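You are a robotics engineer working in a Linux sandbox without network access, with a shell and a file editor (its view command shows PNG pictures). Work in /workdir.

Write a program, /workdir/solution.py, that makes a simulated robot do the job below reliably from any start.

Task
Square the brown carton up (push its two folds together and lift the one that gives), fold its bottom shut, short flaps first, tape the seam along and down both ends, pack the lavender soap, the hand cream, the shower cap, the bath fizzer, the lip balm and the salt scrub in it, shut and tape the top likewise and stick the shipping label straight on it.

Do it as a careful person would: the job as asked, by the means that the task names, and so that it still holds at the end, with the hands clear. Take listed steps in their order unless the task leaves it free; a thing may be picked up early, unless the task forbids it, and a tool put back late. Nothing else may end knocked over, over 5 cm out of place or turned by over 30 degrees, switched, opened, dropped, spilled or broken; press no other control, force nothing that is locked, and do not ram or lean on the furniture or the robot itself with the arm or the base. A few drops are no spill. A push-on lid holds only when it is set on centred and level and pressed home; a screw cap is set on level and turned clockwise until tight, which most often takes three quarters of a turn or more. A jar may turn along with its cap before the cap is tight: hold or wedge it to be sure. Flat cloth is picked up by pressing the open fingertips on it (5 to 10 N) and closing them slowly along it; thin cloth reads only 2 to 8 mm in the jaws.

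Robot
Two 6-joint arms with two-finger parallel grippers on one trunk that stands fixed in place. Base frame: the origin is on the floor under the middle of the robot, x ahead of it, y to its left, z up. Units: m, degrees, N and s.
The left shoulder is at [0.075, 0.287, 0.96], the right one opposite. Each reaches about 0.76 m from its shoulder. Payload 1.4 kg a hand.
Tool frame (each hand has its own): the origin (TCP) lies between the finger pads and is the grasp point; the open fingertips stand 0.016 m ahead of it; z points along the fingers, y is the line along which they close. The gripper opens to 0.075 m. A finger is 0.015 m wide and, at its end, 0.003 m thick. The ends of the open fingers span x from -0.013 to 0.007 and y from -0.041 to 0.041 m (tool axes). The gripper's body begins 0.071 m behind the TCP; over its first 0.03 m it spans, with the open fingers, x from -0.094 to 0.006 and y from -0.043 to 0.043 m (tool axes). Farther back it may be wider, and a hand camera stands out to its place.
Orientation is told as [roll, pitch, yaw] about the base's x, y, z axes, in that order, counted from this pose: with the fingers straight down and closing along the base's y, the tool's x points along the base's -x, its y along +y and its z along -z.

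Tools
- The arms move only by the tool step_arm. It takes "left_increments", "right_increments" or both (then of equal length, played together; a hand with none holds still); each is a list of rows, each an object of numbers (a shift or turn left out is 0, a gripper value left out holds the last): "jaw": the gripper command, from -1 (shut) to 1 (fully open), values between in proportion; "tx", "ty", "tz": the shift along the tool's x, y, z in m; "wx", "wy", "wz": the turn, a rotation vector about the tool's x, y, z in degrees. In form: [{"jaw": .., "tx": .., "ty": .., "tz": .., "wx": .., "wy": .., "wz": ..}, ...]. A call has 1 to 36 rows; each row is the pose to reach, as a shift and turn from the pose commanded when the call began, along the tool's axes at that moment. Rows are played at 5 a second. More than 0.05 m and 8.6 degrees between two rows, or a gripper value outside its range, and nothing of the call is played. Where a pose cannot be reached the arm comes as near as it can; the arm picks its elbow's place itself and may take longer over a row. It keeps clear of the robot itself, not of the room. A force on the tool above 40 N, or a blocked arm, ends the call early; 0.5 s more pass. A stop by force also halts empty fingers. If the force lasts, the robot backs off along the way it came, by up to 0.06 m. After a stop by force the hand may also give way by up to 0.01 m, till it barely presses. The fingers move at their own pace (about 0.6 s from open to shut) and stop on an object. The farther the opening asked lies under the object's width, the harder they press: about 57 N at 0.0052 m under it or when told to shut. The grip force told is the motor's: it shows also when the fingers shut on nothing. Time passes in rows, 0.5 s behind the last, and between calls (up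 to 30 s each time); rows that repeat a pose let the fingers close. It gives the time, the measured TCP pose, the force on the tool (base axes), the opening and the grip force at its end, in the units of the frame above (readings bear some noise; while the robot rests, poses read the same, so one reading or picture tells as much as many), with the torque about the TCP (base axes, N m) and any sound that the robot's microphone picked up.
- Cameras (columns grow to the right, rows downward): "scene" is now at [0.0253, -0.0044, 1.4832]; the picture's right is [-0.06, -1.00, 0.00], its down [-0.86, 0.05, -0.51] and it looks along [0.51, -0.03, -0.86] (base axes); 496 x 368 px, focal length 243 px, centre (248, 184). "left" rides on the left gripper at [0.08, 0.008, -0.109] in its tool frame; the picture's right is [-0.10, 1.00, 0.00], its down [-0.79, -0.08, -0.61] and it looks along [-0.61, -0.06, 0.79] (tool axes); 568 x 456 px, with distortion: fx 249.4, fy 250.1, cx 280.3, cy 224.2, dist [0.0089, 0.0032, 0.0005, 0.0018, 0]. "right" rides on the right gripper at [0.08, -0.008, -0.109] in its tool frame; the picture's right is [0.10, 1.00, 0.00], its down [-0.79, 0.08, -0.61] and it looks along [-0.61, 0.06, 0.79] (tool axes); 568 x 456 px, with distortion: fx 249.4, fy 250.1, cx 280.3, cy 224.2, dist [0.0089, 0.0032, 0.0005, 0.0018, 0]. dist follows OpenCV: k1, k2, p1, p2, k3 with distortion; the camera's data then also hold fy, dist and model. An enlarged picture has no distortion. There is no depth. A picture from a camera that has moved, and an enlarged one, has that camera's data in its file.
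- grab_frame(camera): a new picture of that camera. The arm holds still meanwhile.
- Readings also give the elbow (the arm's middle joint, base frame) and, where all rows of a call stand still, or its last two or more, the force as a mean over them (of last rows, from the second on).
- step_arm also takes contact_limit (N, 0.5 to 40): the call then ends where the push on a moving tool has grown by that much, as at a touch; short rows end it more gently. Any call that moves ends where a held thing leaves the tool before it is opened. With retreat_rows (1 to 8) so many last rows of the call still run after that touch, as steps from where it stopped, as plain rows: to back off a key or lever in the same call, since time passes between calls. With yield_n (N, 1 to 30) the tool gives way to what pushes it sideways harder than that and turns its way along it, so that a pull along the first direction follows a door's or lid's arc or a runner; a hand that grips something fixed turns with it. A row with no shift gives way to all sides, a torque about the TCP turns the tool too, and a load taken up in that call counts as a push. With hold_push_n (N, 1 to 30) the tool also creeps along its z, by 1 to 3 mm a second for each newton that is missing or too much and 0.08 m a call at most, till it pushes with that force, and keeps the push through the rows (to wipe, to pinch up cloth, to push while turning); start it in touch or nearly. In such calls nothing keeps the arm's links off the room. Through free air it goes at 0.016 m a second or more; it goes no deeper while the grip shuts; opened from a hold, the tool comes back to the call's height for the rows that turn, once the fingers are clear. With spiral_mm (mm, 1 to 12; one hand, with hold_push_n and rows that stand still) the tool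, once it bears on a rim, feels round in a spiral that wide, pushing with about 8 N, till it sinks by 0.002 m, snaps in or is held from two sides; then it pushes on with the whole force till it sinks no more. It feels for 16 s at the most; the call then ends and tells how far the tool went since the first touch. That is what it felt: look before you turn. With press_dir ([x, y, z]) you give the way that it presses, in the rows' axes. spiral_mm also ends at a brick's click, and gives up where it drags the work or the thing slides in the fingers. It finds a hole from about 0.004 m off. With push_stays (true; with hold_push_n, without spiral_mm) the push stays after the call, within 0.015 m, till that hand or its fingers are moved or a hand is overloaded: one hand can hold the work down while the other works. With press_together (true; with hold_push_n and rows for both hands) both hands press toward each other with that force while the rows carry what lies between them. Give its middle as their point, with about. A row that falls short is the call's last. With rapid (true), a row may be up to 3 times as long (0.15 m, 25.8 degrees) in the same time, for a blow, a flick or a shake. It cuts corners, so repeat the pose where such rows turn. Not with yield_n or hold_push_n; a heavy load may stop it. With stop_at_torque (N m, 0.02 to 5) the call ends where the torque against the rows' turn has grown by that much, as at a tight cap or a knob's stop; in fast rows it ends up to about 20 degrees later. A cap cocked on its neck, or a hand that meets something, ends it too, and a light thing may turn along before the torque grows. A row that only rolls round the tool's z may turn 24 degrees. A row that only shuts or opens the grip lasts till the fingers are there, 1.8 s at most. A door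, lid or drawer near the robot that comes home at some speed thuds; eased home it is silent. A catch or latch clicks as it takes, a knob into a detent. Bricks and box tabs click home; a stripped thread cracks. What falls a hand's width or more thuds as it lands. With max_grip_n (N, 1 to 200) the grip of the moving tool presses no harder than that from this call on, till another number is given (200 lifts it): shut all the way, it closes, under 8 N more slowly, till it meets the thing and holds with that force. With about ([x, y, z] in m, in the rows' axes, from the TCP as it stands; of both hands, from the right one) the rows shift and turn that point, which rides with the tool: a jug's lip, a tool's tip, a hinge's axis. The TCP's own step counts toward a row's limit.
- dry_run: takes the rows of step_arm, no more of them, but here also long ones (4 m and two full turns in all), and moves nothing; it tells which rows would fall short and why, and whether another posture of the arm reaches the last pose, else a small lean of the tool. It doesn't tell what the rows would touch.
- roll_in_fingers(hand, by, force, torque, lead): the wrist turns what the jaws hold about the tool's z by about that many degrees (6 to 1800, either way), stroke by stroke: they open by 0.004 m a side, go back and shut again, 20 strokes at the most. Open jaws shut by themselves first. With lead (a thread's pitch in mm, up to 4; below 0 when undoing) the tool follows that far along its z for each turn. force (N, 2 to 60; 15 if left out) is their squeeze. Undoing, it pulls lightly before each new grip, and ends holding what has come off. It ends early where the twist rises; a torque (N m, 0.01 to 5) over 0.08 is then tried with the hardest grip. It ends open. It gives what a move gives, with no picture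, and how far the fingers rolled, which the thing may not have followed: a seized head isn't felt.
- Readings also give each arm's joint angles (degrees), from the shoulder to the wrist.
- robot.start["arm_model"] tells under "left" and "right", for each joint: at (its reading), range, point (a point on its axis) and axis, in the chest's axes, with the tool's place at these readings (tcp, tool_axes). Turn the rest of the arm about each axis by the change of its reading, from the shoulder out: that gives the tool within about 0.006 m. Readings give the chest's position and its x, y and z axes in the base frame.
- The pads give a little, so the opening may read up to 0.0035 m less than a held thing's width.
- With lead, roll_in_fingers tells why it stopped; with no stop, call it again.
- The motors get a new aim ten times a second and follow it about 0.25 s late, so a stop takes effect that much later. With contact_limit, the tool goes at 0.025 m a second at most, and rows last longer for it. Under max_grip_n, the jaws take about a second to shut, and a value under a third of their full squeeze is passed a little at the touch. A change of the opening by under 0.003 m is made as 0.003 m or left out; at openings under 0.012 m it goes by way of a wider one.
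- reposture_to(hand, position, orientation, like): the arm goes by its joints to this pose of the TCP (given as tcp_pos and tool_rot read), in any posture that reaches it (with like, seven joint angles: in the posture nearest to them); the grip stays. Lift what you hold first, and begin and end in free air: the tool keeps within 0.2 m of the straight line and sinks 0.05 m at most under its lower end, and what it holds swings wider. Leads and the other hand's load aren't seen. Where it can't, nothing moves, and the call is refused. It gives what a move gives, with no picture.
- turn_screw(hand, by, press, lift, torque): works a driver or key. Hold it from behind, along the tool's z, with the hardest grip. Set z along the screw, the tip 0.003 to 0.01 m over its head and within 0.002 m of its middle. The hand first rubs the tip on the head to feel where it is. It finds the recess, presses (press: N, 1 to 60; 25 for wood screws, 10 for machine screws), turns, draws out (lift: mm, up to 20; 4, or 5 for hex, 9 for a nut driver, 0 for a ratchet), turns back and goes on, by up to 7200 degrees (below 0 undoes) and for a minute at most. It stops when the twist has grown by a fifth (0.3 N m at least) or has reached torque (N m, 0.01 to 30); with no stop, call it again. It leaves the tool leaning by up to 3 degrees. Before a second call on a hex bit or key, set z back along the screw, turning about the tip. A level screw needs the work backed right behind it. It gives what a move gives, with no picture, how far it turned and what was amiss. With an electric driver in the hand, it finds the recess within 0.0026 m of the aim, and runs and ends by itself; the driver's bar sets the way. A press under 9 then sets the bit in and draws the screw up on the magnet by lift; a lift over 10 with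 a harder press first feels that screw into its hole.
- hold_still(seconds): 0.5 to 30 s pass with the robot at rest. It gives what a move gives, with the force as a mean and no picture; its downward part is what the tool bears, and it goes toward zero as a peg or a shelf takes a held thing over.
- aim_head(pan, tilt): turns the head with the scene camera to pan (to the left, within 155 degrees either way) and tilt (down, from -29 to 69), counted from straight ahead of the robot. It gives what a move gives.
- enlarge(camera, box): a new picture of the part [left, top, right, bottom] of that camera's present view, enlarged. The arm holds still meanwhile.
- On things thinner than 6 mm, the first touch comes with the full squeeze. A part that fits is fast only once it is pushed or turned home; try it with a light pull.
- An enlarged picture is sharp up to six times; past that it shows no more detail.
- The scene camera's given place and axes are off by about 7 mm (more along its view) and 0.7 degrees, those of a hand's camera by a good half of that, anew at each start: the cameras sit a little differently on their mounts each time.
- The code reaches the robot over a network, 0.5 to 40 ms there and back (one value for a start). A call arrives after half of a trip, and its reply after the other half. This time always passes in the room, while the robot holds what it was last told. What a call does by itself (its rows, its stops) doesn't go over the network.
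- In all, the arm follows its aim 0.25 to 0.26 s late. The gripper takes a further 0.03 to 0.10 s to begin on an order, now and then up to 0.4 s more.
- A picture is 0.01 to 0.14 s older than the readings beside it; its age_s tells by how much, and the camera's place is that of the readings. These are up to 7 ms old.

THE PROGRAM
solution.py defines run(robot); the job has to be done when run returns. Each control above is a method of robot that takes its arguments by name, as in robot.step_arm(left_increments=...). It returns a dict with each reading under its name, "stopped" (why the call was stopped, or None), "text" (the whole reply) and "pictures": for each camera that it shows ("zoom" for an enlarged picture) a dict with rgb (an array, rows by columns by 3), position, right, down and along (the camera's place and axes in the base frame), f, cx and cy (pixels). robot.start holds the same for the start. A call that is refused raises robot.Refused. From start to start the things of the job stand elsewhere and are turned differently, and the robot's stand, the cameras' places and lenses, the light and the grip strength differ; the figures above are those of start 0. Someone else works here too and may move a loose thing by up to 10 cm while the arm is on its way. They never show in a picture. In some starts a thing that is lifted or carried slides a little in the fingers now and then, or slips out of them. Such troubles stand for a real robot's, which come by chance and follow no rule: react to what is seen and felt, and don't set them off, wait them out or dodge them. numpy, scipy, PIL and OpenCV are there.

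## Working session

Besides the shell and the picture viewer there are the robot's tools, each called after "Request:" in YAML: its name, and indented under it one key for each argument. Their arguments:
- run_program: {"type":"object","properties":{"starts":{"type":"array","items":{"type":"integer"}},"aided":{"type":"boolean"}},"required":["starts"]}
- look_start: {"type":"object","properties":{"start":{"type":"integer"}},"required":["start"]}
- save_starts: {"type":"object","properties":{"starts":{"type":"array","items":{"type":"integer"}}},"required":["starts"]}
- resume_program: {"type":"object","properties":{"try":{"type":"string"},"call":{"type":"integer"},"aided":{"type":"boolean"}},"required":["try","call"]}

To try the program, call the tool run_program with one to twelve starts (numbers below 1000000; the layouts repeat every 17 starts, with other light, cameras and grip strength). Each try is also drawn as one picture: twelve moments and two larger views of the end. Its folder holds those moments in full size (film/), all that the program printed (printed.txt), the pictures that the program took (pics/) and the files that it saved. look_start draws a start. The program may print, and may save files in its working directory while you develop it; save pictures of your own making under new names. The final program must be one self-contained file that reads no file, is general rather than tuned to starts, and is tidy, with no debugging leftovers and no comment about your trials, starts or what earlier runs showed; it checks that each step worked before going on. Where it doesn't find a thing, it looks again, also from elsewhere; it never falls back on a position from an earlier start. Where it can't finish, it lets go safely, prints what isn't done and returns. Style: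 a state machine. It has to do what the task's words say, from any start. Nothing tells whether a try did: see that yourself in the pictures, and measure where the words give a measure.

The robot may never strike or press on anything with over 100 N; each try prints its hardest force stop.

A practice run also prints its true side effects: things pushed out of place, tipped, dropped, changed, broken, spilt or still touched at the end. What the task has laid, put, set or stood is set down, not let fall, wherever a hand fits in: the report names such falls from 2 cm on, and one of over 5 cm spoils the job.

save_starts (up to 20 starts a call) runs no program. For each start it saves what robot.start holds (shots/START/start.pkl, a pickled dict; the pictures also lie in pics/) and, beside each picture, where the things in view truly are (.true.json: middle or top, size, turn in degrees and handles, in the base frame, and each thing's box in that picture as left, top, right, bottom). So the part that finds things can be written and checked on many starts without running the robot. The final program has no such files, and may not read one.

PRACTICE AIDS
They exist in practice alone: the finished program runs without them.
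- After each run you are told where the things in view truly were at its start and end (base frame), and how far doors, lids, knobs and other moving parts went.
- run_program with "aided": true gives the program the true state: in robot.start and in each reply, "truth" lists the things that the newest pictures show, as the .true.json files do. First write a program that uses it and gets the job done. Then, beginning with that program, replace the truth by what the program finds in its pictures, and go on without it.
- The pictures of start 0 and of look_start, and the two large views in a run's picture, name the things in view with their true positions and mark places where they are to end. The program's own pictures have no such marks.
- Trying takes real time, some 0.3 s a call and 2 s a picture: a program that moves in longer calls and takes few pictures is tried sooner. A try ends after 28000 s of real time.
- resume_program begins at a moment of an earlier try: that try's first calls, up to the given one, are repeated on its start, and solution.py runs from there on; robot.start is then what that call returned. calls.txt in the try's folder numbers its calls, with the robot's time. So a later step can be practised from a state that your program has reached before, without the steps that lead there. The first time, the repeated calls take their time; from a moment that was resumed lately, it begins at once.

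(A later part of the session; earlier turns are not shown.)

```bash
cd /workdir; cat src/k_gun.py src/k_tape.py
```

```text
# ------------------------------------------------------------ the tape gun

GUN_BALLS = np.array([(0, 0, z, 0.016) for z in (-0.015, 0.015)] + [(-0.04, 0.025, 0, 0.03)] + [(x, 0.032, 0, 0.02) for x in (-0.21, -0.245, -0.275)]
                     + [(*ROLL + 0.027 * V(cos(a), sin(a), 0), 0.032) for a in range(0, 360, 60)])


def handle_grip(x, roll, lean=0, over=False):
    """A tool round the handle, in the gun's frame; it comes from the open side, or from the plate's if that is up."""
    side = spin(0, 180 * over)
    return pose(V(x, 0.032, 0) - 0.003 * side[:, 2], side @ spin(1, lean) @ spin(2, roll) @ DOWN)


TO_TAPE, TO_TURN = handle_grip(-0.18, 180), handle_grip(-0.235, 0)
BY_END = [pose([-0.274, 0.032, 0], axes(X, y=y)) for y in (Z, -Z)]


def gun_load(grasp):
    T = inv(grasp)
    return Load(np.c_[at(T, GUN_BALLS[:, :3]), GUN_BALLS[:, 3]], 0.42, at(T, [-0.11, 0.045, 0]), T[:3, 3])


def gun_place(g, home):
    """Where near its home the gun can lie for both grips: the wrist does not turn far enough for the taping grip where it is kept."""
    near, hand = np.r_[home[:2], -55], hand_balls(0.05)
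    tools = [('left', [pose(GUN_HALF * Z - ROLL) @ grasp], hand) for grasp in (TO_TAPE, TO_TURN)]
    body = GUN.points(V(0, 0, 0)[None])[0][0, ::6] - TABLE * Z

    def cost(rows):
        return crowding(g, g.gun, flat(*rows.T), body[body[:, 0] > -0.06], tools, 0.04) + (((rows - near) / (0.3, 0.2, 80)) ** 2).sum(1)

    return cheapest(cost, near, (0.04, 0.03, 10))[0]


def gun_lies_at(g, x):
    return x is not None and g.gun.shape is GUN and np.all(gap(flat(*g.gun.x), flat(*x)) < (0.035, 10))


def grip_gun(g, h, grasp, home):
    g.settle(h)
    g.grip(h, 0, rows=5)
    g.show('gun', [h])  # dev
    if not 0.012 < g.width(h) < 0.034:
        raise Trouble('the tape gun is not between the fingers')
    g.take(h, g.gun, gun_load(grasp), home)


def take_gun(g, grasp):
    g.travel('left', shifted(g.gun.frame @ grasp, 0.07 * Z), width=0.05)
    g.confirm(g.gun, 'left', 0.02)
    T = g.gun.frame @ grasp
    g.follow({'left': [shifted(T, 0.035 * Z), T]}, v=0.06)
    grip_gun(g, 'left', grasp, T)
    if grasp is TO_TAPE: gun_slip(g)  # dev
    g.move({'left': shifted(T, 0.04 * Z)}, v=0.06)


def gun_slip(g):
    """How the gun has slid and turned between the fingers from the taping grip, in the tool's frame, by the hand's camera."""
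    view, T, pad = g.eyes.hand('left'), g.tcp('left'), pose(R=np.column_stack([Z, X, Y]))

    def slips(x):
        return pad @ flat(*x.T, 0) @ inv(pad)

    shape = Shape(GUN_PARTS, 0.2, frames=lambda x: np.repeat((T @ slips(x) @ inv(TO_TAPE))[:, None], len(GUN_PARTS), 1))
    x = shape.search([view], np.zeros(3), (0.013, 0.013, 30))
    log('   slip', mm(x[:2]), x[2].round(1), 'rate', V(*shape.rate([view], x)[1:]).round(2), 'roller', mm(at(slips(x) @ inv(TO_TAPE), 0 * X) - inv(TO_TAPE)[:3, 3]))  # dev
    with open('slips.pkl', 'ab') as f: pickle.dump((g.n, T, x, (view.T, view.f, view.c, view.arms, cv2.imencode('.png', view.rgb)[1])), f)  # dev
    return slips(x)


def gun_grips(g, shape, x, shared):
    """The left hand's grips for a gun that lies at x, and their merits; a shared one leaves the handle's end to the right hand."""
    F, hand = shape.frames(x[None])[0, 0], hand_balls(0.05)
    keys = [(along, roll, lean) for along in (-0.235, -0.21, -0.19) for roll in (0, 180) for lean in range(-30, 46, 15)]
    grips, cost = [handle_grip(*key, shape is GUN_OVER) for key in keys], V(*[abs(along + 0.235) * 4 + abs(lean) / 100 for along, _, lean in keys])
    body = [b for b, solid in zip(shape.blocks(x), shape.solids) if solid is not HANDLE]
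    right = (np.concatenate([at(F @ T, hand[:, :3]) for T in BY_END]), np.tile(hand[:, 3] - 0.01, 2)) if shared else None
    return grips, merits(g, 'left', [[shifted(F @ T, up * Z) for up in (0, 0.07)] for T in grips], [body], 0.05, right, cost, but=g.gun)


def hand_over(g, giver, held, grasps, goal=None):
    """One hand holds the gun up, nose down, and the other takes it with the best of the grasps, to set it down at the goal."""
    taker, hand, back = OTHER[giver], hand_balls(0.05), pose(-0.07 * Z)
    R = POSTURES[::5] @ np.column_stack([Z, X, Y])
    F = np.concatenate([pose(V(x, y, z) - R @ V(-0.22, 0.032, 0), R) for x in (0.3, 0.38) for y in (0, 0.1, 0.2) for z in (1.05, 1.15)])
    F, G = np.repeat(F, len(grasps), 0), np.tile(grasps, (len(F), 1, 1))
    ok = np.argsort(-np.min([ik(giver, F @ held)[1], ik(giver, F @ held @ back)[1], ik(taker, F @ G)[1], ik(taker, F @ G @ back)[1]], 0))[:150]
    F, G = F[ok], G[ok]
    apart = V(*[clearance(*balls(taker, ik(taker, A @ B)[0], hand), [], swept(giver, [A @ held], hand))[0] for A, B in zip(F, G)])
    free = merits(g, giver, (F @ held)[:, None], hand=np.r_[hand, g.load[giver].balls], but=g.gun)
    best = (np.minimum(free, merits(g, taker, (F @ G)[:, None], hand=hand, but=g.gun)) + 20 * np.minimum(apart, 0.03) - 0.5 * F[:, 2, 0]).argmax()
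    F, G = F[best], G[best]
    log('   hand over', giver, mm(F[:3, 3]), F[:3, 0].round(2), F[:3, 2].round(2), 'room', ik(giver, F @ held)[1].round(), ik(taker, F @ G)[1].round(), 'apart', mm(apart[best]), free[best].round(2))  # dev
    g.travel(giver, F @ held)
    g.settle(giver, near=0.003)
    T = g.tcp(giver) @ inv(held) @ G
    g.travel(taker, T @ back, width=0.056)
    g.follow({taker: [blend(T @ back, T, 0.5), T]}, v=0.05)
    g.snap(T[:3, 3], 2)  # dev
    grip_gun(g, taker, G, None if goal is None else goal @ G)
    g.load[giver] = EMPTY
    g.forget(giver)
    g.move({h: g.aim[h] for h in HANDS}, rest=3, width={giver: 0.056})
    g.move({giver: g.aim[giver] @ back}, v=0.06)
    g.snap(T[:3, 3], 2)  # dev
    g.stand_back(giver)
    return G


def move_gun(g, x):
    """Lays the gun on its side plate at x. Where no one grip serves for that, it goes through the right hand."""
    goal, ends = GUN.frames(x[None])[0, 0], ((g.gun.shape, g.gun.x), (GUN, x))
    (grips, here), (_, there) = (gun_grips(g, *end, False) for end in ends)
    log('   move gun', brief(g.gun.x), '->', brief(x), np.minimum(here, there).argmax(), np.minimum(here, there).max().round(2))  # dev
    if g.gun.shape is GUN and np.minimum(here, there).max() > 0.1:
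        grasp = grips[np.minimum(here, there).argmax()]
        take_gun(g, grasp)
        g.load['left'].home = goal @ grasp
    else:
        (firsts, here), (lasts, there) = (gun_grips(g, *end, True) for end in ends)
        log('   grips', here.argmax(), here.max().round(2), there.argmax(), there.max().round(2))  # dev
        if here.max() < -0.5:
            raise Trouble('the handle of the tape gun is out of reach')
        first, last = firsts[here.argmax()], lasts[there.argmax()]
        g.stand_back('right')
        take_gun(g, first)
        hand_over(g, 'right', hand_over(g, 'left', first, BY_END), [last], goal)
    g.gun.shape, g.gun.x = GUN, x
    g.put_back('left')
    g.look(g.gun, 'left')
    if not gun_lies_at(g, x):
        raise Trouble('the tape gun does not lie where it should')


# ------------------------------------------------------------------ taping

LEG = 0.045                # how far the tape goes down each end


def gun_pose(S, x, z, tilt):
    """The left tool with the gun over the seam and its roller at x, z; with no tilt the gun points straight down."""
    return S @ pose([x, 0, z], spin(1, tilt) @ np.column_stack([-Z, -X, Y])) @ TO_TAPE


def closing_place(g, rim):
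    """Where the carton is best stood to be folded shut and taped."""
    near, O = V(0.39, 0.02, 32), pose()
    gun = np.r_[hand_balls(0.02), gun_load(TO_TAPE).balls]
    tools = [('left', [gun_pose(O, x, rim + z, tilt)], gun) for x, z, tilt in ((-0.145, -LEG, 0), (-0.11, 0.02, 0), (0.13, -LEG, 62), (0.16, -LEG, 33))]
    tools += [('left', [bar(O, rim, up)], hand_balls(0)) for up in (0, 0.05)]
    body = Solid((-0.115, -0.08, 0), (0.115, 0.08, 0.075), step=0.025).points

    def cost(rows):
        return crowding(g, g.carton, flat(*rows.T), body, tools) + (((rows - near) / (0.07, 0.1, 14)) ** 2).sum(1)

    return flat(*cheapest(cost, near, (0.025, 0.035, 5))[0])


class Roller:
    """Leads the gun's roller over the faces of the carton; places are (x, z, tilt) in the carton's frame."""

    def __init__(self, g):
        self.g, self.S, self.free = g, g.carton.frame, np.zeros(6)

    def hover(self, *places):
        self.g.forget('left')
        self.g.bias['left'] = self.free
        self.g.move({'left': [gun_pose(self.S, *p) for p in places]}, v=0.05, w=25)
        self.g.settle('left', near=0.003)
        self.free = self.g.bias['left']
        self.g.show(('hover', places[-1]), F=self.g.carton.frame)  # dev

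    def roll(self, places, normal, force, pull=1.0):
        g, n, ahead = self.g, self.S[:3, :3] @ V(normal[0], 0, normal[1]), self.S[:3, :3] @ V(normal[1], 0, -normal[0])
        for p in places:
            g.push['left'], g.drag['left'] = -force * n, pull * ahead
            g.follow({'left': gun_pose(self.S, *p)}, v=0.08, w=25, most=5)
            g.show(np.round(p, 3), F=self.g.carton.frame)  # dev
            if abs(ahead @ g.error('left')) > 0.016:
                self.hover(*[p + off * V(*normal, 0) for off in (0.012, 0.002)])
                if abs(ahead @ g.error('left')) > 0.016:
                    raise Trouble('the roller is caught')

    def feel(self, normal):
        """Takes the place where a face is felt for its true one."""
        n = self.S[:3, :3] @ V(normal[0], 0, normal[1])
        off = n @ self.g.error('left')
        if abs(off) > 0.018:
            raise Trouble('the roller does not meet the carton')
        self.S, self.g.bias['left'] = shifted(self.S, -off * n), self.free

    def land(self, place, normal, force):
        """Presses on a face. Tape takes only near the seam: while it is not heard, the roller tries to either side."""
        self.g.heard = self.g.heard.replace('rip', '')
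        for aside in (0, -0.01, 0.02, -0.01):
            if 'rip' in self.g.heard:
                return
            if aside:
                self.S = shifted(self.S, aside * self.S[:3, 1])
                self.hover(place + 0.008 * V(*normal, 0))
            for share in (0.5, 1, 1):
                self.roll([place], normal, share * force, 0)
            self.feel(normal)

    def step_down(self, *places):
        """Goes over the far corner; while the roller stays on top, the carton ends farther on."""
        free = self.free
        for _ in range(3):
            self.hover(*places)
            if self.g.error('left')[2] > -0.008:
                return
            self.S, self.free = shifted(self.S, 0.007 * self.S[:3, 0]), free
        raise Trouble('the roller is caught')


def bring_gun(g, S, x, z):
    """Takes the gun to a place off the carton's near end. If it turns in the fingers on the way, it is laid down and taken anew."""
    options = [[shifted(gun_pose(S, x, z + up, 0), y * S[:3, 1])] for y in (0.05, 0.035, 0.02, 0) for up in (0.02, 0.05)]
    for _ in range(3):
        take_gun(g, TO_TAPE)
        load = g.load['left']
        T = options[choose(g, 'left', options, hand=np.r_[hand_balls(0.02), load.balls], cost=np.linspace(0, 0.5, 8))][0]
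        above = shifted(T, Z * (TABLE + g.carton.rim + 0.055 - at(T, load.point)[2]))
        for goal in (about(above, SHOULDER['left'], Z, 48), above, T):
            g.travel('left', goal)
        slip = gun_slip(g)
        if np.linalg.norm(at(slip, load.point) - load.point) < 0.014:
            return
        load.home = load.home @ inv(slip)
        g.put_back('left')
    raise Trouble('the tape gun does not stay put in the fingers')


def tape(g, leg):
    """Lays tape up the near end, along the seam and down the far end, and cuts it; tells whether it has stayed in one piece."""
    rim, gun, near, above, far = g.carton.rim, Roller(g), (-1, 0), (0, 1), (1, 0)
    end, top, low = HALF[0] + CARD + ROLLER, rim + CARD + ROLLER, rim + CARD - leg
    bring_gun(g, gun.S, -end - 0.022, low)
    gun.hover((-end - 0.018, low, 0))
    g.heard = ''
    gun.land((-end, low, 0), near, 6)
    g.snap(at(gun.S, Z * rim))  # dev
    gun.roll([(-end, z, 0) for z in np.linspace(low, rim - 0.018, 1 + round(leg / 0.018))[1:]], near, 6)
    gun.feel(near)
    gun.roll([(-end, rim - 0.006, 0)], near, 3.5)
    gun.hover((-end + 0.003, top, 0), (-0.108, top + 0.002, 0), (-0.092, top, 0))
    gun.land((-0.09, top - 0.001, 0), above, 7)
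    gun.roll([(-0.076, top, 0)], above, 9, 0)
    g.snap(at(gun.S, Z * rim))  # dev
    step_aside(g)
    gun.roll([(x, top, np.interp(x, (-0.062, 0.02, 0.098), (0, 30, 62))) for x in np.linspace(-0.062, 0.098, 9)], above, 9.5)
    gun.roll([(0.106, top, 62)], above, 3.5)
    gun.step_down((end + 0.003, top - 0.003, 62), (end + 0.004, rim - 0.016, 62))
    gun.land((end, rim - 0.016, 62), far, 7)
    low += 0.008
    gun.roll([(end, z, 62) for z in (*np.linspace(rim - 0.016, low, 1 + round(leg / 0.02))[1:], low)], far, 7)
    g.snap(at(gun.S, Z * rim))  # dev
    whole, g.heard = 'snap' not in g.heard, ''
    for out, tilt, force in ((0.001, 50, 6.5), (0.003, 42, 7), (0.005, 38, 8), (0.007, 34, 9), (0.011, 27, 9)):
        if 'snap' not in g.heard:
            gun.roll([(end + out, low, tilt)], far, force, 0)
    gun.hover((end + 0.035, low, 30), (end + 0.04, rim + 0.05, 35))
    if 'snap' not in g.heard:
        gun.hover((end, rim + 0.09, 15))
    log('   whole', whole)  # dev
    return whole


def tape_holds(g):
    """Whether a strip, redder than the card beside it, runs all along the seam and down both ends."""
    S, top, end = g.carton.frame, g.carton.rim + CARD, HALF[0] + CARD
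    legs = [[(x, 0, top - down) for down in (0.009, 0.017, 0.025)] for x in (-end, end)]
    near = g.close_up(g.carton)
    far = g.look_from('left', at(S, legs[1][1]), S[:3, :3] @ V(-1, 0, -0.7), 0.2)
    for view, line in ((near, [(x, 0, top) for x in np.linspace(-0.095, 0.095, 12)]), (near, legs[0]), (far, legs[1])):
        strip, left, right = (view.colour(at(S, line + y * Y)) for y in (0, 0.052, -0.052))
        red, _, blue = (2 * strip / (left + right)).T
        log('   tape', (blue / red).round(2), red.round(2))  # dev
        if np.sum((blue > 0.75 * red) | (red < 0.6)) > 1:
            return False
    return True


def holding_pose(g, blocks=(), other=None, cost=0.0):
    """The right tool with its tips on the shut carton, beside the seam."""
    S, rim = g.carton.frame, g.carton.rim
    options = [[tip(at(S, [0.01, -0.058, rim + 0.008]), R)] for R in POSTURES]
    return options[choose(g, 'right', options, [[block(S, (-0.115, -0.08, 0), (0.115, 0.08, rim)), *blocks]], other=other, cost=cost)][0]


def hold_down(g, T):
    g.follow({'right': shifted(T, 0.006 * Z)}, v=0.05)
    g.push['right'] = -24 * Z
    g.follow({'right': [T, T]}, v=0.04)


def lift_off(g, h, height=0.04):
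    g.relax(h)
    g.move({h: shifted(g.aim[h], height * Z)}, v=0.07)


def step_aside(g):
    """The right hand leaves the seam to the roller and holds the carton down beside it."""
    lane = block(g.carton.frame, (-0.3, -GUN_HALF, g.carton.rim + 0.02), (0.4, 0.1, 0.6))
    T = holding_pose(g, [lane], cost=(3 - (POSTURES * g.aim['right'][:3, :3]).sum((1, 2))) / 2)
    lift_off(g, 'right', 0.025)
    g.move({'right': shifted(T, 0.025 * Z)}, v=0.1, width={'right': 0})
    hold_down(g, T)
```

```bash
cd /workdir; cat src/c_arms.py src/d_carton.py src/o_job.py
```

```text
# -------------------------------------------------------------------- arms

class Load:
    """What a hand holds, in its tool frame: balls that stand for it, its mass and middle, and the point that does the work."""

    def __init__(self, balls=np.zeros((0, 4)), mass=0.0, middle=TIP, point=TIP):
        self.balls, self.mass, self.middle, self.point = balls, mass, middle, point
        self.thing, self.width, self.home = None, 0.0, None     # the thing, the jaws' opening on it, the tool's pose to set it down


EMPTY = Load()


class Arms:
    """The two arms, addressed by where the tools truly are.

    The joints are soft, so each command is the aim plus a bias that is learnt from the readings
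    as the arm goes, plus the lead that it takes to push with a wanted force."""

    def __init__(self, robot):
        self.robot, self.last, self.heard = robot, robot.start, ''
        self.bias = {h: np.zeros(6) for h in HANDS}
        self.push = {h: np.zeros(3) for h in HANDS}
        self.drag = {h: np.zeros(3) for h in HANDS}
        self.load = dict.fromkeys(HANDS, EMPTY)
        self.sent, self.adrift = {h: self.read(h) for h in HANDS}, set()
        self.aim = {h: self.tcp(h) for h in HANDS}

    def boxes(self, *but):
        """What there is to keep clear of."""
        return []

    def lose(self, h):
        """Notes that what a hand held has slipped from it."""
        self.load[h] = EMPTY

    def correct(self, h, shift, zero):
        self.sent[h] = shifted(self.sent[h], shift)
        SHIFT[h] += shift
        ZERO[h] += zero
        self.relax(h)

    def call(self, name, **args):
        reply = getattr(self.robot, name)(**args)
        if 'left_tcp_pos' in reply:
            self.last = reply
        self.heard += ''.join(line for line in reply['text'].splitlines() if line.startswith('heard'))
        return reply

    def read(self, h):
        return pose(self.last[h + '_tcp_pos'] + SHIFT[h], rpy(self.last[h + '_tool_rot']))

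    def width(self, h):
        return self.last[h + '_width']

    def strain(self, h):
        """The torques with which the motors press toward their command."""
        return SERVO * (ik(h, self.sent[h])[0] - ik(h, self.read(h))[0])

    def joints(self, h):
        q = ik(h, self.read(h))[0]
        return q + ZERO[h] + FLEX * (weight(h, q) - self.strain(h))

    def tcp(self, h):
        return fk(h, self.joints(h))

    def force(self, h):
        """The force with which the tool pushes on its work."""
        return -np.array(self.last[h + '_force']) - 9.81 * self.load[h].mass * Z

    def body(self, h, loaded=True):
        P, r = balls(h, self.joints(h), np.r_[hand_balls(self.width(h)), (self.load[h] if loaded else EMPTY).balls])
        return P[0], r

    def command(self, h, T):
        q, load = ik(h, T)[0], self.load[h]
        torque = jacobian(h, q, at(T, load.point))[:3].T @ (self.push[h] + self.drag[h]) + 9.81 * load.mass * jacobian(h, q, at(T, load.middle))[2]
        lead = torque * (1 / SERVO + FLEX)
        return fk(h, q - ZERO[h] - FLEX * weight(h, q) + self.bias[h] + lead)

    def move(self, paths, v=0.2, w=40, rest=0, width=None, **options):
        """Takes each hand through its list of poses, together."""
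        paths = {h: P if isinstance(P, list) else [P] for h, P in paths.items()}
        rows = {h: [(self.sent[h], self.aim[h])] for h in paths}
        for k in range(max(map(len, paths.values()))):
            goal = {h: P[min(k, len(P) - 1)] for h, P in paths.items()}
            ends = {h: (rows[h][-1], (self.command(h, T), T)) for h, T in goal.items()}
            n = max(1, int(np.ceil(max(max(gap(a[0], b[0]) * 5 / (v, w)) for a, b in ends.values()) - 0.01)))
            for h, (a, b) in ends.items():
                rows[h] += [(blend(a[0], b[0], i / n), blend(a[1], b[1], i / n)) for i in range(1, n + 1)]
        rows = {h: R[1:] + R[-1:] * rest for h, R in rows.items()}
        for k in range(0, max(map(len, rows.values())), 36):
            self.send({h: R[k:k + 36] for h, R in rows.items()}, width or {}, options)

    def send(self, rows, width, options):
        args = {}
        for h, R in rows.items():
            steps = [inv(self.sent[h]) @ T for T, _ in R]
            values = [map(float, (*D[:3, 3], *np.degrees(rotvec(D[:3, :3])))) for D in steps]
            jaw = {'jaw': float(np.clip(width[h] / 0.0375 - 1, -1, 1))} if h in width else {}
            args[h + '_increments'] = [dict(zip(('tx', 'ty', 'tz', 'wx', 'wy', 'wz'), row), **jaw) for row in values]
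        reply = self.call('step_arm', **args, **options)
        for h, R in rows.items():
            self.sent[h], self.aim[h] = R[-1]
            short = h + ' hand out of reach' in reply['text']
            if reply['stopped'] or short:
                self.adrift.add(h)
            if reply['stopped'] or (short and any(gap(self.sent[h], self.read(h)) > (0.005, 2))):
                self.sent[h] = self.read(h)
                self.relax(h)
        for h, load in self.load.items():
            if self.width(h) < load.width - 0.008 or load is not EMPTY and f'({h} hand): the held thing left' in reply['text']:
                self.lose(h)
                raise Trouble(f'something has slipped from the {h} hand')
        if reply['stopped']:
            raise Trouble(reply['stopped'])
        if 'would meet' in reply['text']:
            raise Trouble('an arm is in the way of the other')

    def anchor(self, h):
        """After a move that fell short the robot's command is known only roughly; in free air it can be set outright."""
        angles = Rotation.from_matrix(self.sent[h][:3, :3] @ DOWN.T).as_euler('xyz', degrees=True)
        with suppress(self.robot.Refused):
            self.call('reposture_to', hand=h, position=(self.sent[h][:3, 3] - SHIFT[h]).tolist(), orientation=angles.tolist(),
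                      like=list(self.last[h + '_joint angles']))
            self.adrift.remove(h)

    def error(self, h):
        return at(self.aim[h], self.load[h].point) - at(self.tcp(h), self.load[h].point)

    def learn(self, h, most, gain=0.7):
        """Adds to the bias what the tool is off its aim, or off its force along a wanted push; most (N) bounds it."""
        T, wanted = self.tcp(h), np.linalg.norm(self.push[h])
        J = jacobian(h, self.joints(h), at(T, self.load[h].point))
        error = np.r_[self.error(h), rotvec(self.aim[h][:3, :3] @ T[:3, :3].T)]
        n = self.push[h] / max(wanted, 1e-9)
        error[:3] -= n * (n @ error[:3])
        step = np.degrees(np.linalg.lstsq(J, error, rcond=0.01)[0]) + J[:3].T @ n * (wanted - n @ self.force(h)) / SERVO
        bound = (V(2, 2, 2, 0.3, 0.3, 0.2) + most * V(0.45, 0.45, 0.4, 0.24, 0.17, 0.08)) / SERVO + (wanted > 0) * V(2, 2, 2, 0, 0, 0)
        self.bias[h] = np.clip(self.bias[h] + gain * step, -bound, bound)

    def follow(self, paths, hold=(), most=12, v=0.08, w=30, **options):
        """Like move, but pose by pose, learning the bias on the way; the hands in hold keep their place."""
        paths = {h: P if isinstance(P, list) else [P] for h, P in paths.items()}
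        for k in range(max(map(len, paths.values()))):
            goal = {h: self.aim[h] for h in hold} | {h: P[min(k, len(P) - 1)] for h, P in paths.items()}
            self.move(goal, v, w, **options)
            for h in goal:
                self.learn(h, most)

    def settle(self, *hands, near=0.0012, most=6):
        for _ in range(4):
            if all(np.linalg.norm(self.error(h)) < near for h in hands):
                return
            for h in hands:
                self.learn(h, most)
            self.move({h: self.aim[h] for h in hands})

    def forget(self, h):
        self.bias[h], self.push[h], self.drag[h] = np.zeros(6), np.zeros(3), np.zeros(3)

    def relax(self, *hands):
        """Stops pushing: the tools are to stay where they are."""
        for h in hands:
            self.aim[h] = self.tcp(h)
            self.forget(h)

    def grip(self, h, width, rows=4, force=200):
        self.move({h: self.aim[h]}, rest=rows - 1, width={h: width}, max_grip_n=force)

    def touch(self, h, way, force, step=0.004):
        """Goes along a way step by step, till the tool meets something; tells whether it has."""
        start, before, n = self.aim[h], self.force(h), int(np.ceil(np.linalg.norm(way) / step))
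        for k in range(1, n + 1):
            self.move({h: shifted(start, way * k / n)}, v=0.04)
            if unit(way) @ (self.force(h) - before) > force:
                return True
        return False

    def travel(self, h, goal, blocks=(), width=None):
        """Takes a hand through free air to a pose, round the boxes and the other arm."""
        q, room = ik(h, goal)
        if room < 0:
            raise Trouble(f'a pose is out of reach of the {h} arm')
        hand = np.r_[hand_balls(max(self.width(h), width or 0)), self.load[h].balls]
        P, r = self.body(OTHER[h])
        way = route(h, ik(h, self.aim[h])[0], q, hand, FIXED + self.boxes() + list(blocks), (P, r + 0.015))
        self.swing({h: way}, width=None if width is None else {h: width})
        if h in self.adrift:
            self.anchor(h)

    def swing(self, ways, **options):
        """Takes arms by their joints through lists of postures, together."""
        paths, shares = {h: [] for h in ways}, np.linspace(0, 1, 11)
        for k in range(1, min(map(len, ways.values()))):
            fine = [[fk(h, Q[k - 1] + (Q[k] - Q[k - 1]) * s) for s in shares] for h, Q in ways.items()]
            n = max(1, int(np.ceil(10 * max(max(gap(A, B) * 5 / (0.21, 38)) for F in fine for A, B in zip(F, F[1:])))))
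            for h, Q in ways.items():
                paths[h] += [fk(h, Q[k - 1] + (Q[k] - Q[k - 1]) * i / n) for i in range(1, n + 1)]
        for h in ways:
            self.forget(h)
        self.move(paths, v=0.245, w=42.5, **options)


PARK = {h: pose([0.1, 0.62 * s, 1.0], rpy([0, 0, 60 * s])) for h, s in SIDE.items()}
ASIDE = {h: pose([0.3, 0.33 * s, 1.0], DOWN) for h, s in SIDE.items()}


# ------------------------------------------------------- the carton's shape

HALF = V(0.11, 0.075)      # half the inner length and width
FLAP, CARD = 0.075, 0.0035
WALL = 0.101               # height of the long walls; the short ones end CREASE lower at the shut end
CREASE = 0.005
FLOOR, RIM = 0.0075, 0.1028     # inside the upright carton; its long creases
FAR, LEFT, NEAR, RIGHT = range(4)


def flap_frame(S, rim, which, deg):
    """A flap of the standing carton S: origin in the middle of its crease, z up the flap, x out of its outer face."""
    return S @ flat(0, 0, 90 * which, 0) @ pose([HALF[which % 2], 0, rim - CREASE * (1 - which % 2)], spin(1, -deg))


def carton_blocks(S, rim, angles, solid=False):
    out = [block(S, (-0.115, -0.08, 0), (0.115, 0.08, rim))] if solid else []
    for k, deg in enumerate(angles):
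        w = HALF[1 - k % 2]
        if deg is not None:
            out.append(block(flap_frame(S, rim, k, deg), (0, -w, 0), (0.004, w, FLAP)))
        if not solid:
            out.append(block(flap_frame(S, rim, k, 0), (0, -w, -rim), (0.004, w, 0)))
    return out


# ----------------------------------------------------------------- the job

class Job:
    """A state machine. Each state does one step and checks it; the next one follows from what is seen and what has been done."""

    STEPS = {'calibrate': 'measuring the cameras and arms', 'survey': 'finding the things', 'lay_out': 'making room round the carton',
             'square': 'squaring the carton up', 'overbend': 'bending its walls square', 'stand': 'standing it on end',
             'ready_gun': 'laying the tape gun ready', 'near_flap': 'folding the first short flap', 'far_flap': 'folding the second short flap',
             'right_flap': 'folding the first long flap', 'left_flap': 'folding the second long flap', 'tape': 'taping the seam',
             'tip_over': 'tipping the carton over', 'set_upright': 'setting it upright',
             'pack': 'packing', 'peel': 'peeling the label off its feeder', 'label': 'laying the label on', 'rub': 'rubbing it down',
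             'tidy': 'putting the tape gun back'}
    TRIES = 4

    def __init__(self, g):
        self.g, self.done, self.failures = g, set(), Counter()
        self.retry = 0          # how often the present step has failed
        self.gun_home, self.gun_spot, self.label_axes, self.slides = None, None, None, 0

    def state(self):
        g, carton, done = self.g, self.g.carton, self.done
        top = carton.way == UPRIGHT
        wanted = {'calibrate': 'calibrate' not in done, 'survey': 'survey' not in done}
        if carton.way == LYING:
            wanted |= {'lay_out': 'lay_out' not in done, 'square': carton.angle < 25, 'overbend': carton.angle < 68, 'stand': True}
        wanted |= {'ready_gun': UPRIGHT not in carton.taped and not gun_lies_at(g, self.gun_spot), 'tip_over': carton.way == STANDING and carton.taped,
                   'set_upright': carton.way == SIDEWAYS, 'pack': top and g.goods}
        if carton.way not in carton.taped:
            wanted |= {name: (name, top) not in done for name in ('near_flap', 'far_flap', 'right_flap', 'left_flap', 'tape')}
        wanted |= {'peel': 'peel' not in done, 'label': g.load['left'] is not EMPTY, 'rub': 'rub' not in done, 'tidy': 'tidy' not in done}
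        return next((name for name, needed in wanted.items() if needed), None)

    def run(self):
        while state := self.state():
            self.g.enter(self, state)  # dev
            occasion = state, self.g.carton.way == UPRIGHT, len(self.g.goods)
            self.retry = self.failures[occasion]
            try:
                getattr(self, state)()
            except (Trouble, self.g.robot.Refused) as trouble:
                print(f'Trouble with {self.STEPS[state]}: {trouble}')
                log('TROUBLE', state, trouble); self.g.show()  # dev
                self.failures[occasion] += 1
                if self.g.strict: return  # dev
                self.recover()
                if self.failures[occasion] >= self.TRIES:
                    print(f'Not done: {self.STEPS[state]}, and all that comes after it.')
                    return
        print('The job is done.')

    def attempt(self, step, subject):
        for _ in range(2):
            try:
                return step(subject)
            except (Trouble, self.g.robot.Refused) as trouble:
                print(f'Trouble while starting afresh: {trouble}')
                log('TROUBLE recover', step.__name__, trouble)  # dev

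    def recover(self):
        """Lets go, takes the hands out of the way and looks at everything anew."""
        g = self.g
        for step, h in ((g.let_go, 'left'), (g.let_go, 'right'), (g.park, 'right'), (g.park, 'left')):
            self.attempt(step, h)
        for thing in sorted(g.things, key=lambda thing: thing.lost):
            self.attempt(g.review, thing)

    def see_carton(self):
        self.g.stand_back(*HANDS)
        self.g.look(self.g.carton)
        return self.g.carton

    def calibrate(self):
        self.g.eyes.calibrate()
        self.done.add('calibrate')

    def survey(self):
        self.g.survey()
        self.gun_home = self.g.gun.x
        self.done.add('survey')

    def lay_out(self):
        g = self.g
        goal, cost = squaring_place(g)
        log('   lay out', g.carton.x[:3], best_shift(g), '->', goal, cost)  # dev
        if self.slides == 3 or best_shift(g)[1] < squaring_cost(g, goal[None])[0] + 0.25 * (1 + self.slides):
            self.done.add('lay_out')
            return
        self.slides += 1
        slide_flat(g, flat(*goal[:3]))
        g.look(g.carton)

    def square(self):
        g = self.g
        push_folds(g, best_shift(g)[0], min(1.4, 1 + 0.2 * self.retry))
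        g.look(g.carton)
        if g.carton.angle < 25:
            raise Trouble('the carton has not opened')

    def overbend(self):
        overbend(self.g)
        if self.see_carton().angle < 68:
            raise Trouble('the carton has sprung back too far')

    def stand(self):
        stand_up(self.g, 'right', STANDING, closing_place(self.g, WALL + FLAP) @ pose(HALF[1] * cos(self.g.carton.angle) * X))
        if self.see_carton().way != STANDING:
            raise Trouble('the carton does not stand')

    def ready_gun(self):
        self.gun_spot = gun_place(self.g, self.gun_home)
        move_gun(self.g, self.gun_spot)

    def folded(self, state, which, least):
        carton = self.see_carton()
        if carton.flaps[which] < least:
            raise Trouble('the flap has sprung back')
        self.done.add((state, carton.way == UPRIGHT))

    def near_flap(self):
        crease_short(self.g, NEAR, closing_place(self.g, self.g.carton.rim), 3 * self.retry)
        self.folded('near_flap', NEAR, 45)

    def far_flap(self):
        crease_short(self.g, FAR, closing_place(self.g, self.g.carton.rim), 3 * self.retry)
        self.folded('far_flap', FAR, 55)

    def right_flap(self):
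        crease_first_long(self.g)
        self.folded('right_flap', RIGHT, 15)

    def left_flap(self):
        crease_second_long(self.g)
        self.folded('left_flap', LEFT, 15)

    def tape(self):
        g, carton, hand = self.g, self.g.carton, np.r_[hand_balls(0.02), gun_load(TO_TAPE).balls]
        shut_long(g, swept('left', [gun_pose(carton.frame, x, carton.rim + z, 0) for x, z in ((-0.145, -LEG), (-0.125, 0.02), (-0.075, 0.015))], hand))
        whole = tape(g, LEG + 0.01 * self.retry)
        lift_off(g, 'right')
        g.stand_back('right')
        g.put_back('left')
        carton.taped.add(carton.way)
        self.see_carton()
        if not (whole or self.retry >= 2) or not tape_holds(g):
            carton.taped.remove(carton.way)
            raise Trouble('the tape does not hold the seam shut')

    def tip_over(self):
        g = self.g
        goal = tipping_place(g)
        for tilt in (0, 90):
            if tilt or np.any(gap(g.carton.frame, goal) > (0.02, 6)):
                carry(g, goal, tilt)
                self.see_carton()
        if g.carton.way == STANDING:
            raise Trouble('the carton has not tipped over')

    def set_upright(self):
        stand_up(self.g, 'left', UPRIGHT, packing_place(self.g))
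        if self.see_carton().way != UPRIGHT:
            raise Trouble('the carton does not stand')

    def pack(self):
        g, good = self.g, self.g.goods[0]
        if g.in_carton(good):
            print(f'The {good.name} has fallen into the carton{", as far as can be told" * good.lost}.')
            g.stow(good, good.size.max())
        elif good.lost:
            g.find(good)
        else:
            pack(g, good)
        if not g.goods:
            self.see_carton()

    def peel(self):
        g = self.g
        if g.load['left'] is EMPTY:
            self.label_axes = label_grip(g)
            peel_label(g, self.label_axes)
        g.travel('left', laying_way(g, self.label_axes)[0])
        if find_label(g, g.feeder.frame @ ON_FEEDER, (0.013, 0.013, 6)) is not None:
            g.load['left'], g.feeder.shape = EMPTY, FEEDER
            raise Trouble('the label is still on its feeder')
        self.done.add('peel')

    def label(self):
        lay_label(self.g, self.label_axes)

    def see_label(self):
        L = find_label(self.g, self.see_carton().frame @ ON_CARTON, (0.04, 0.04, 20))
        if L is None:
            raise Trouble('the label is not seen on the carton')
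        return L

    def rub(self):
        rub_label(self.g, self.see_label())
        askew = gap(self.see_label(), self.g.carton.frame)[1]
        if askew > 5:
            print(f'Not done: the label is {askew:.0f} degrees askew.')
        self.done.add('rub')

    def tidy(self):
        move_gun(self.g, self.gun_home)
        for h in HANDS:
            self.g.park(h)
        self.done.add('tidy')
```

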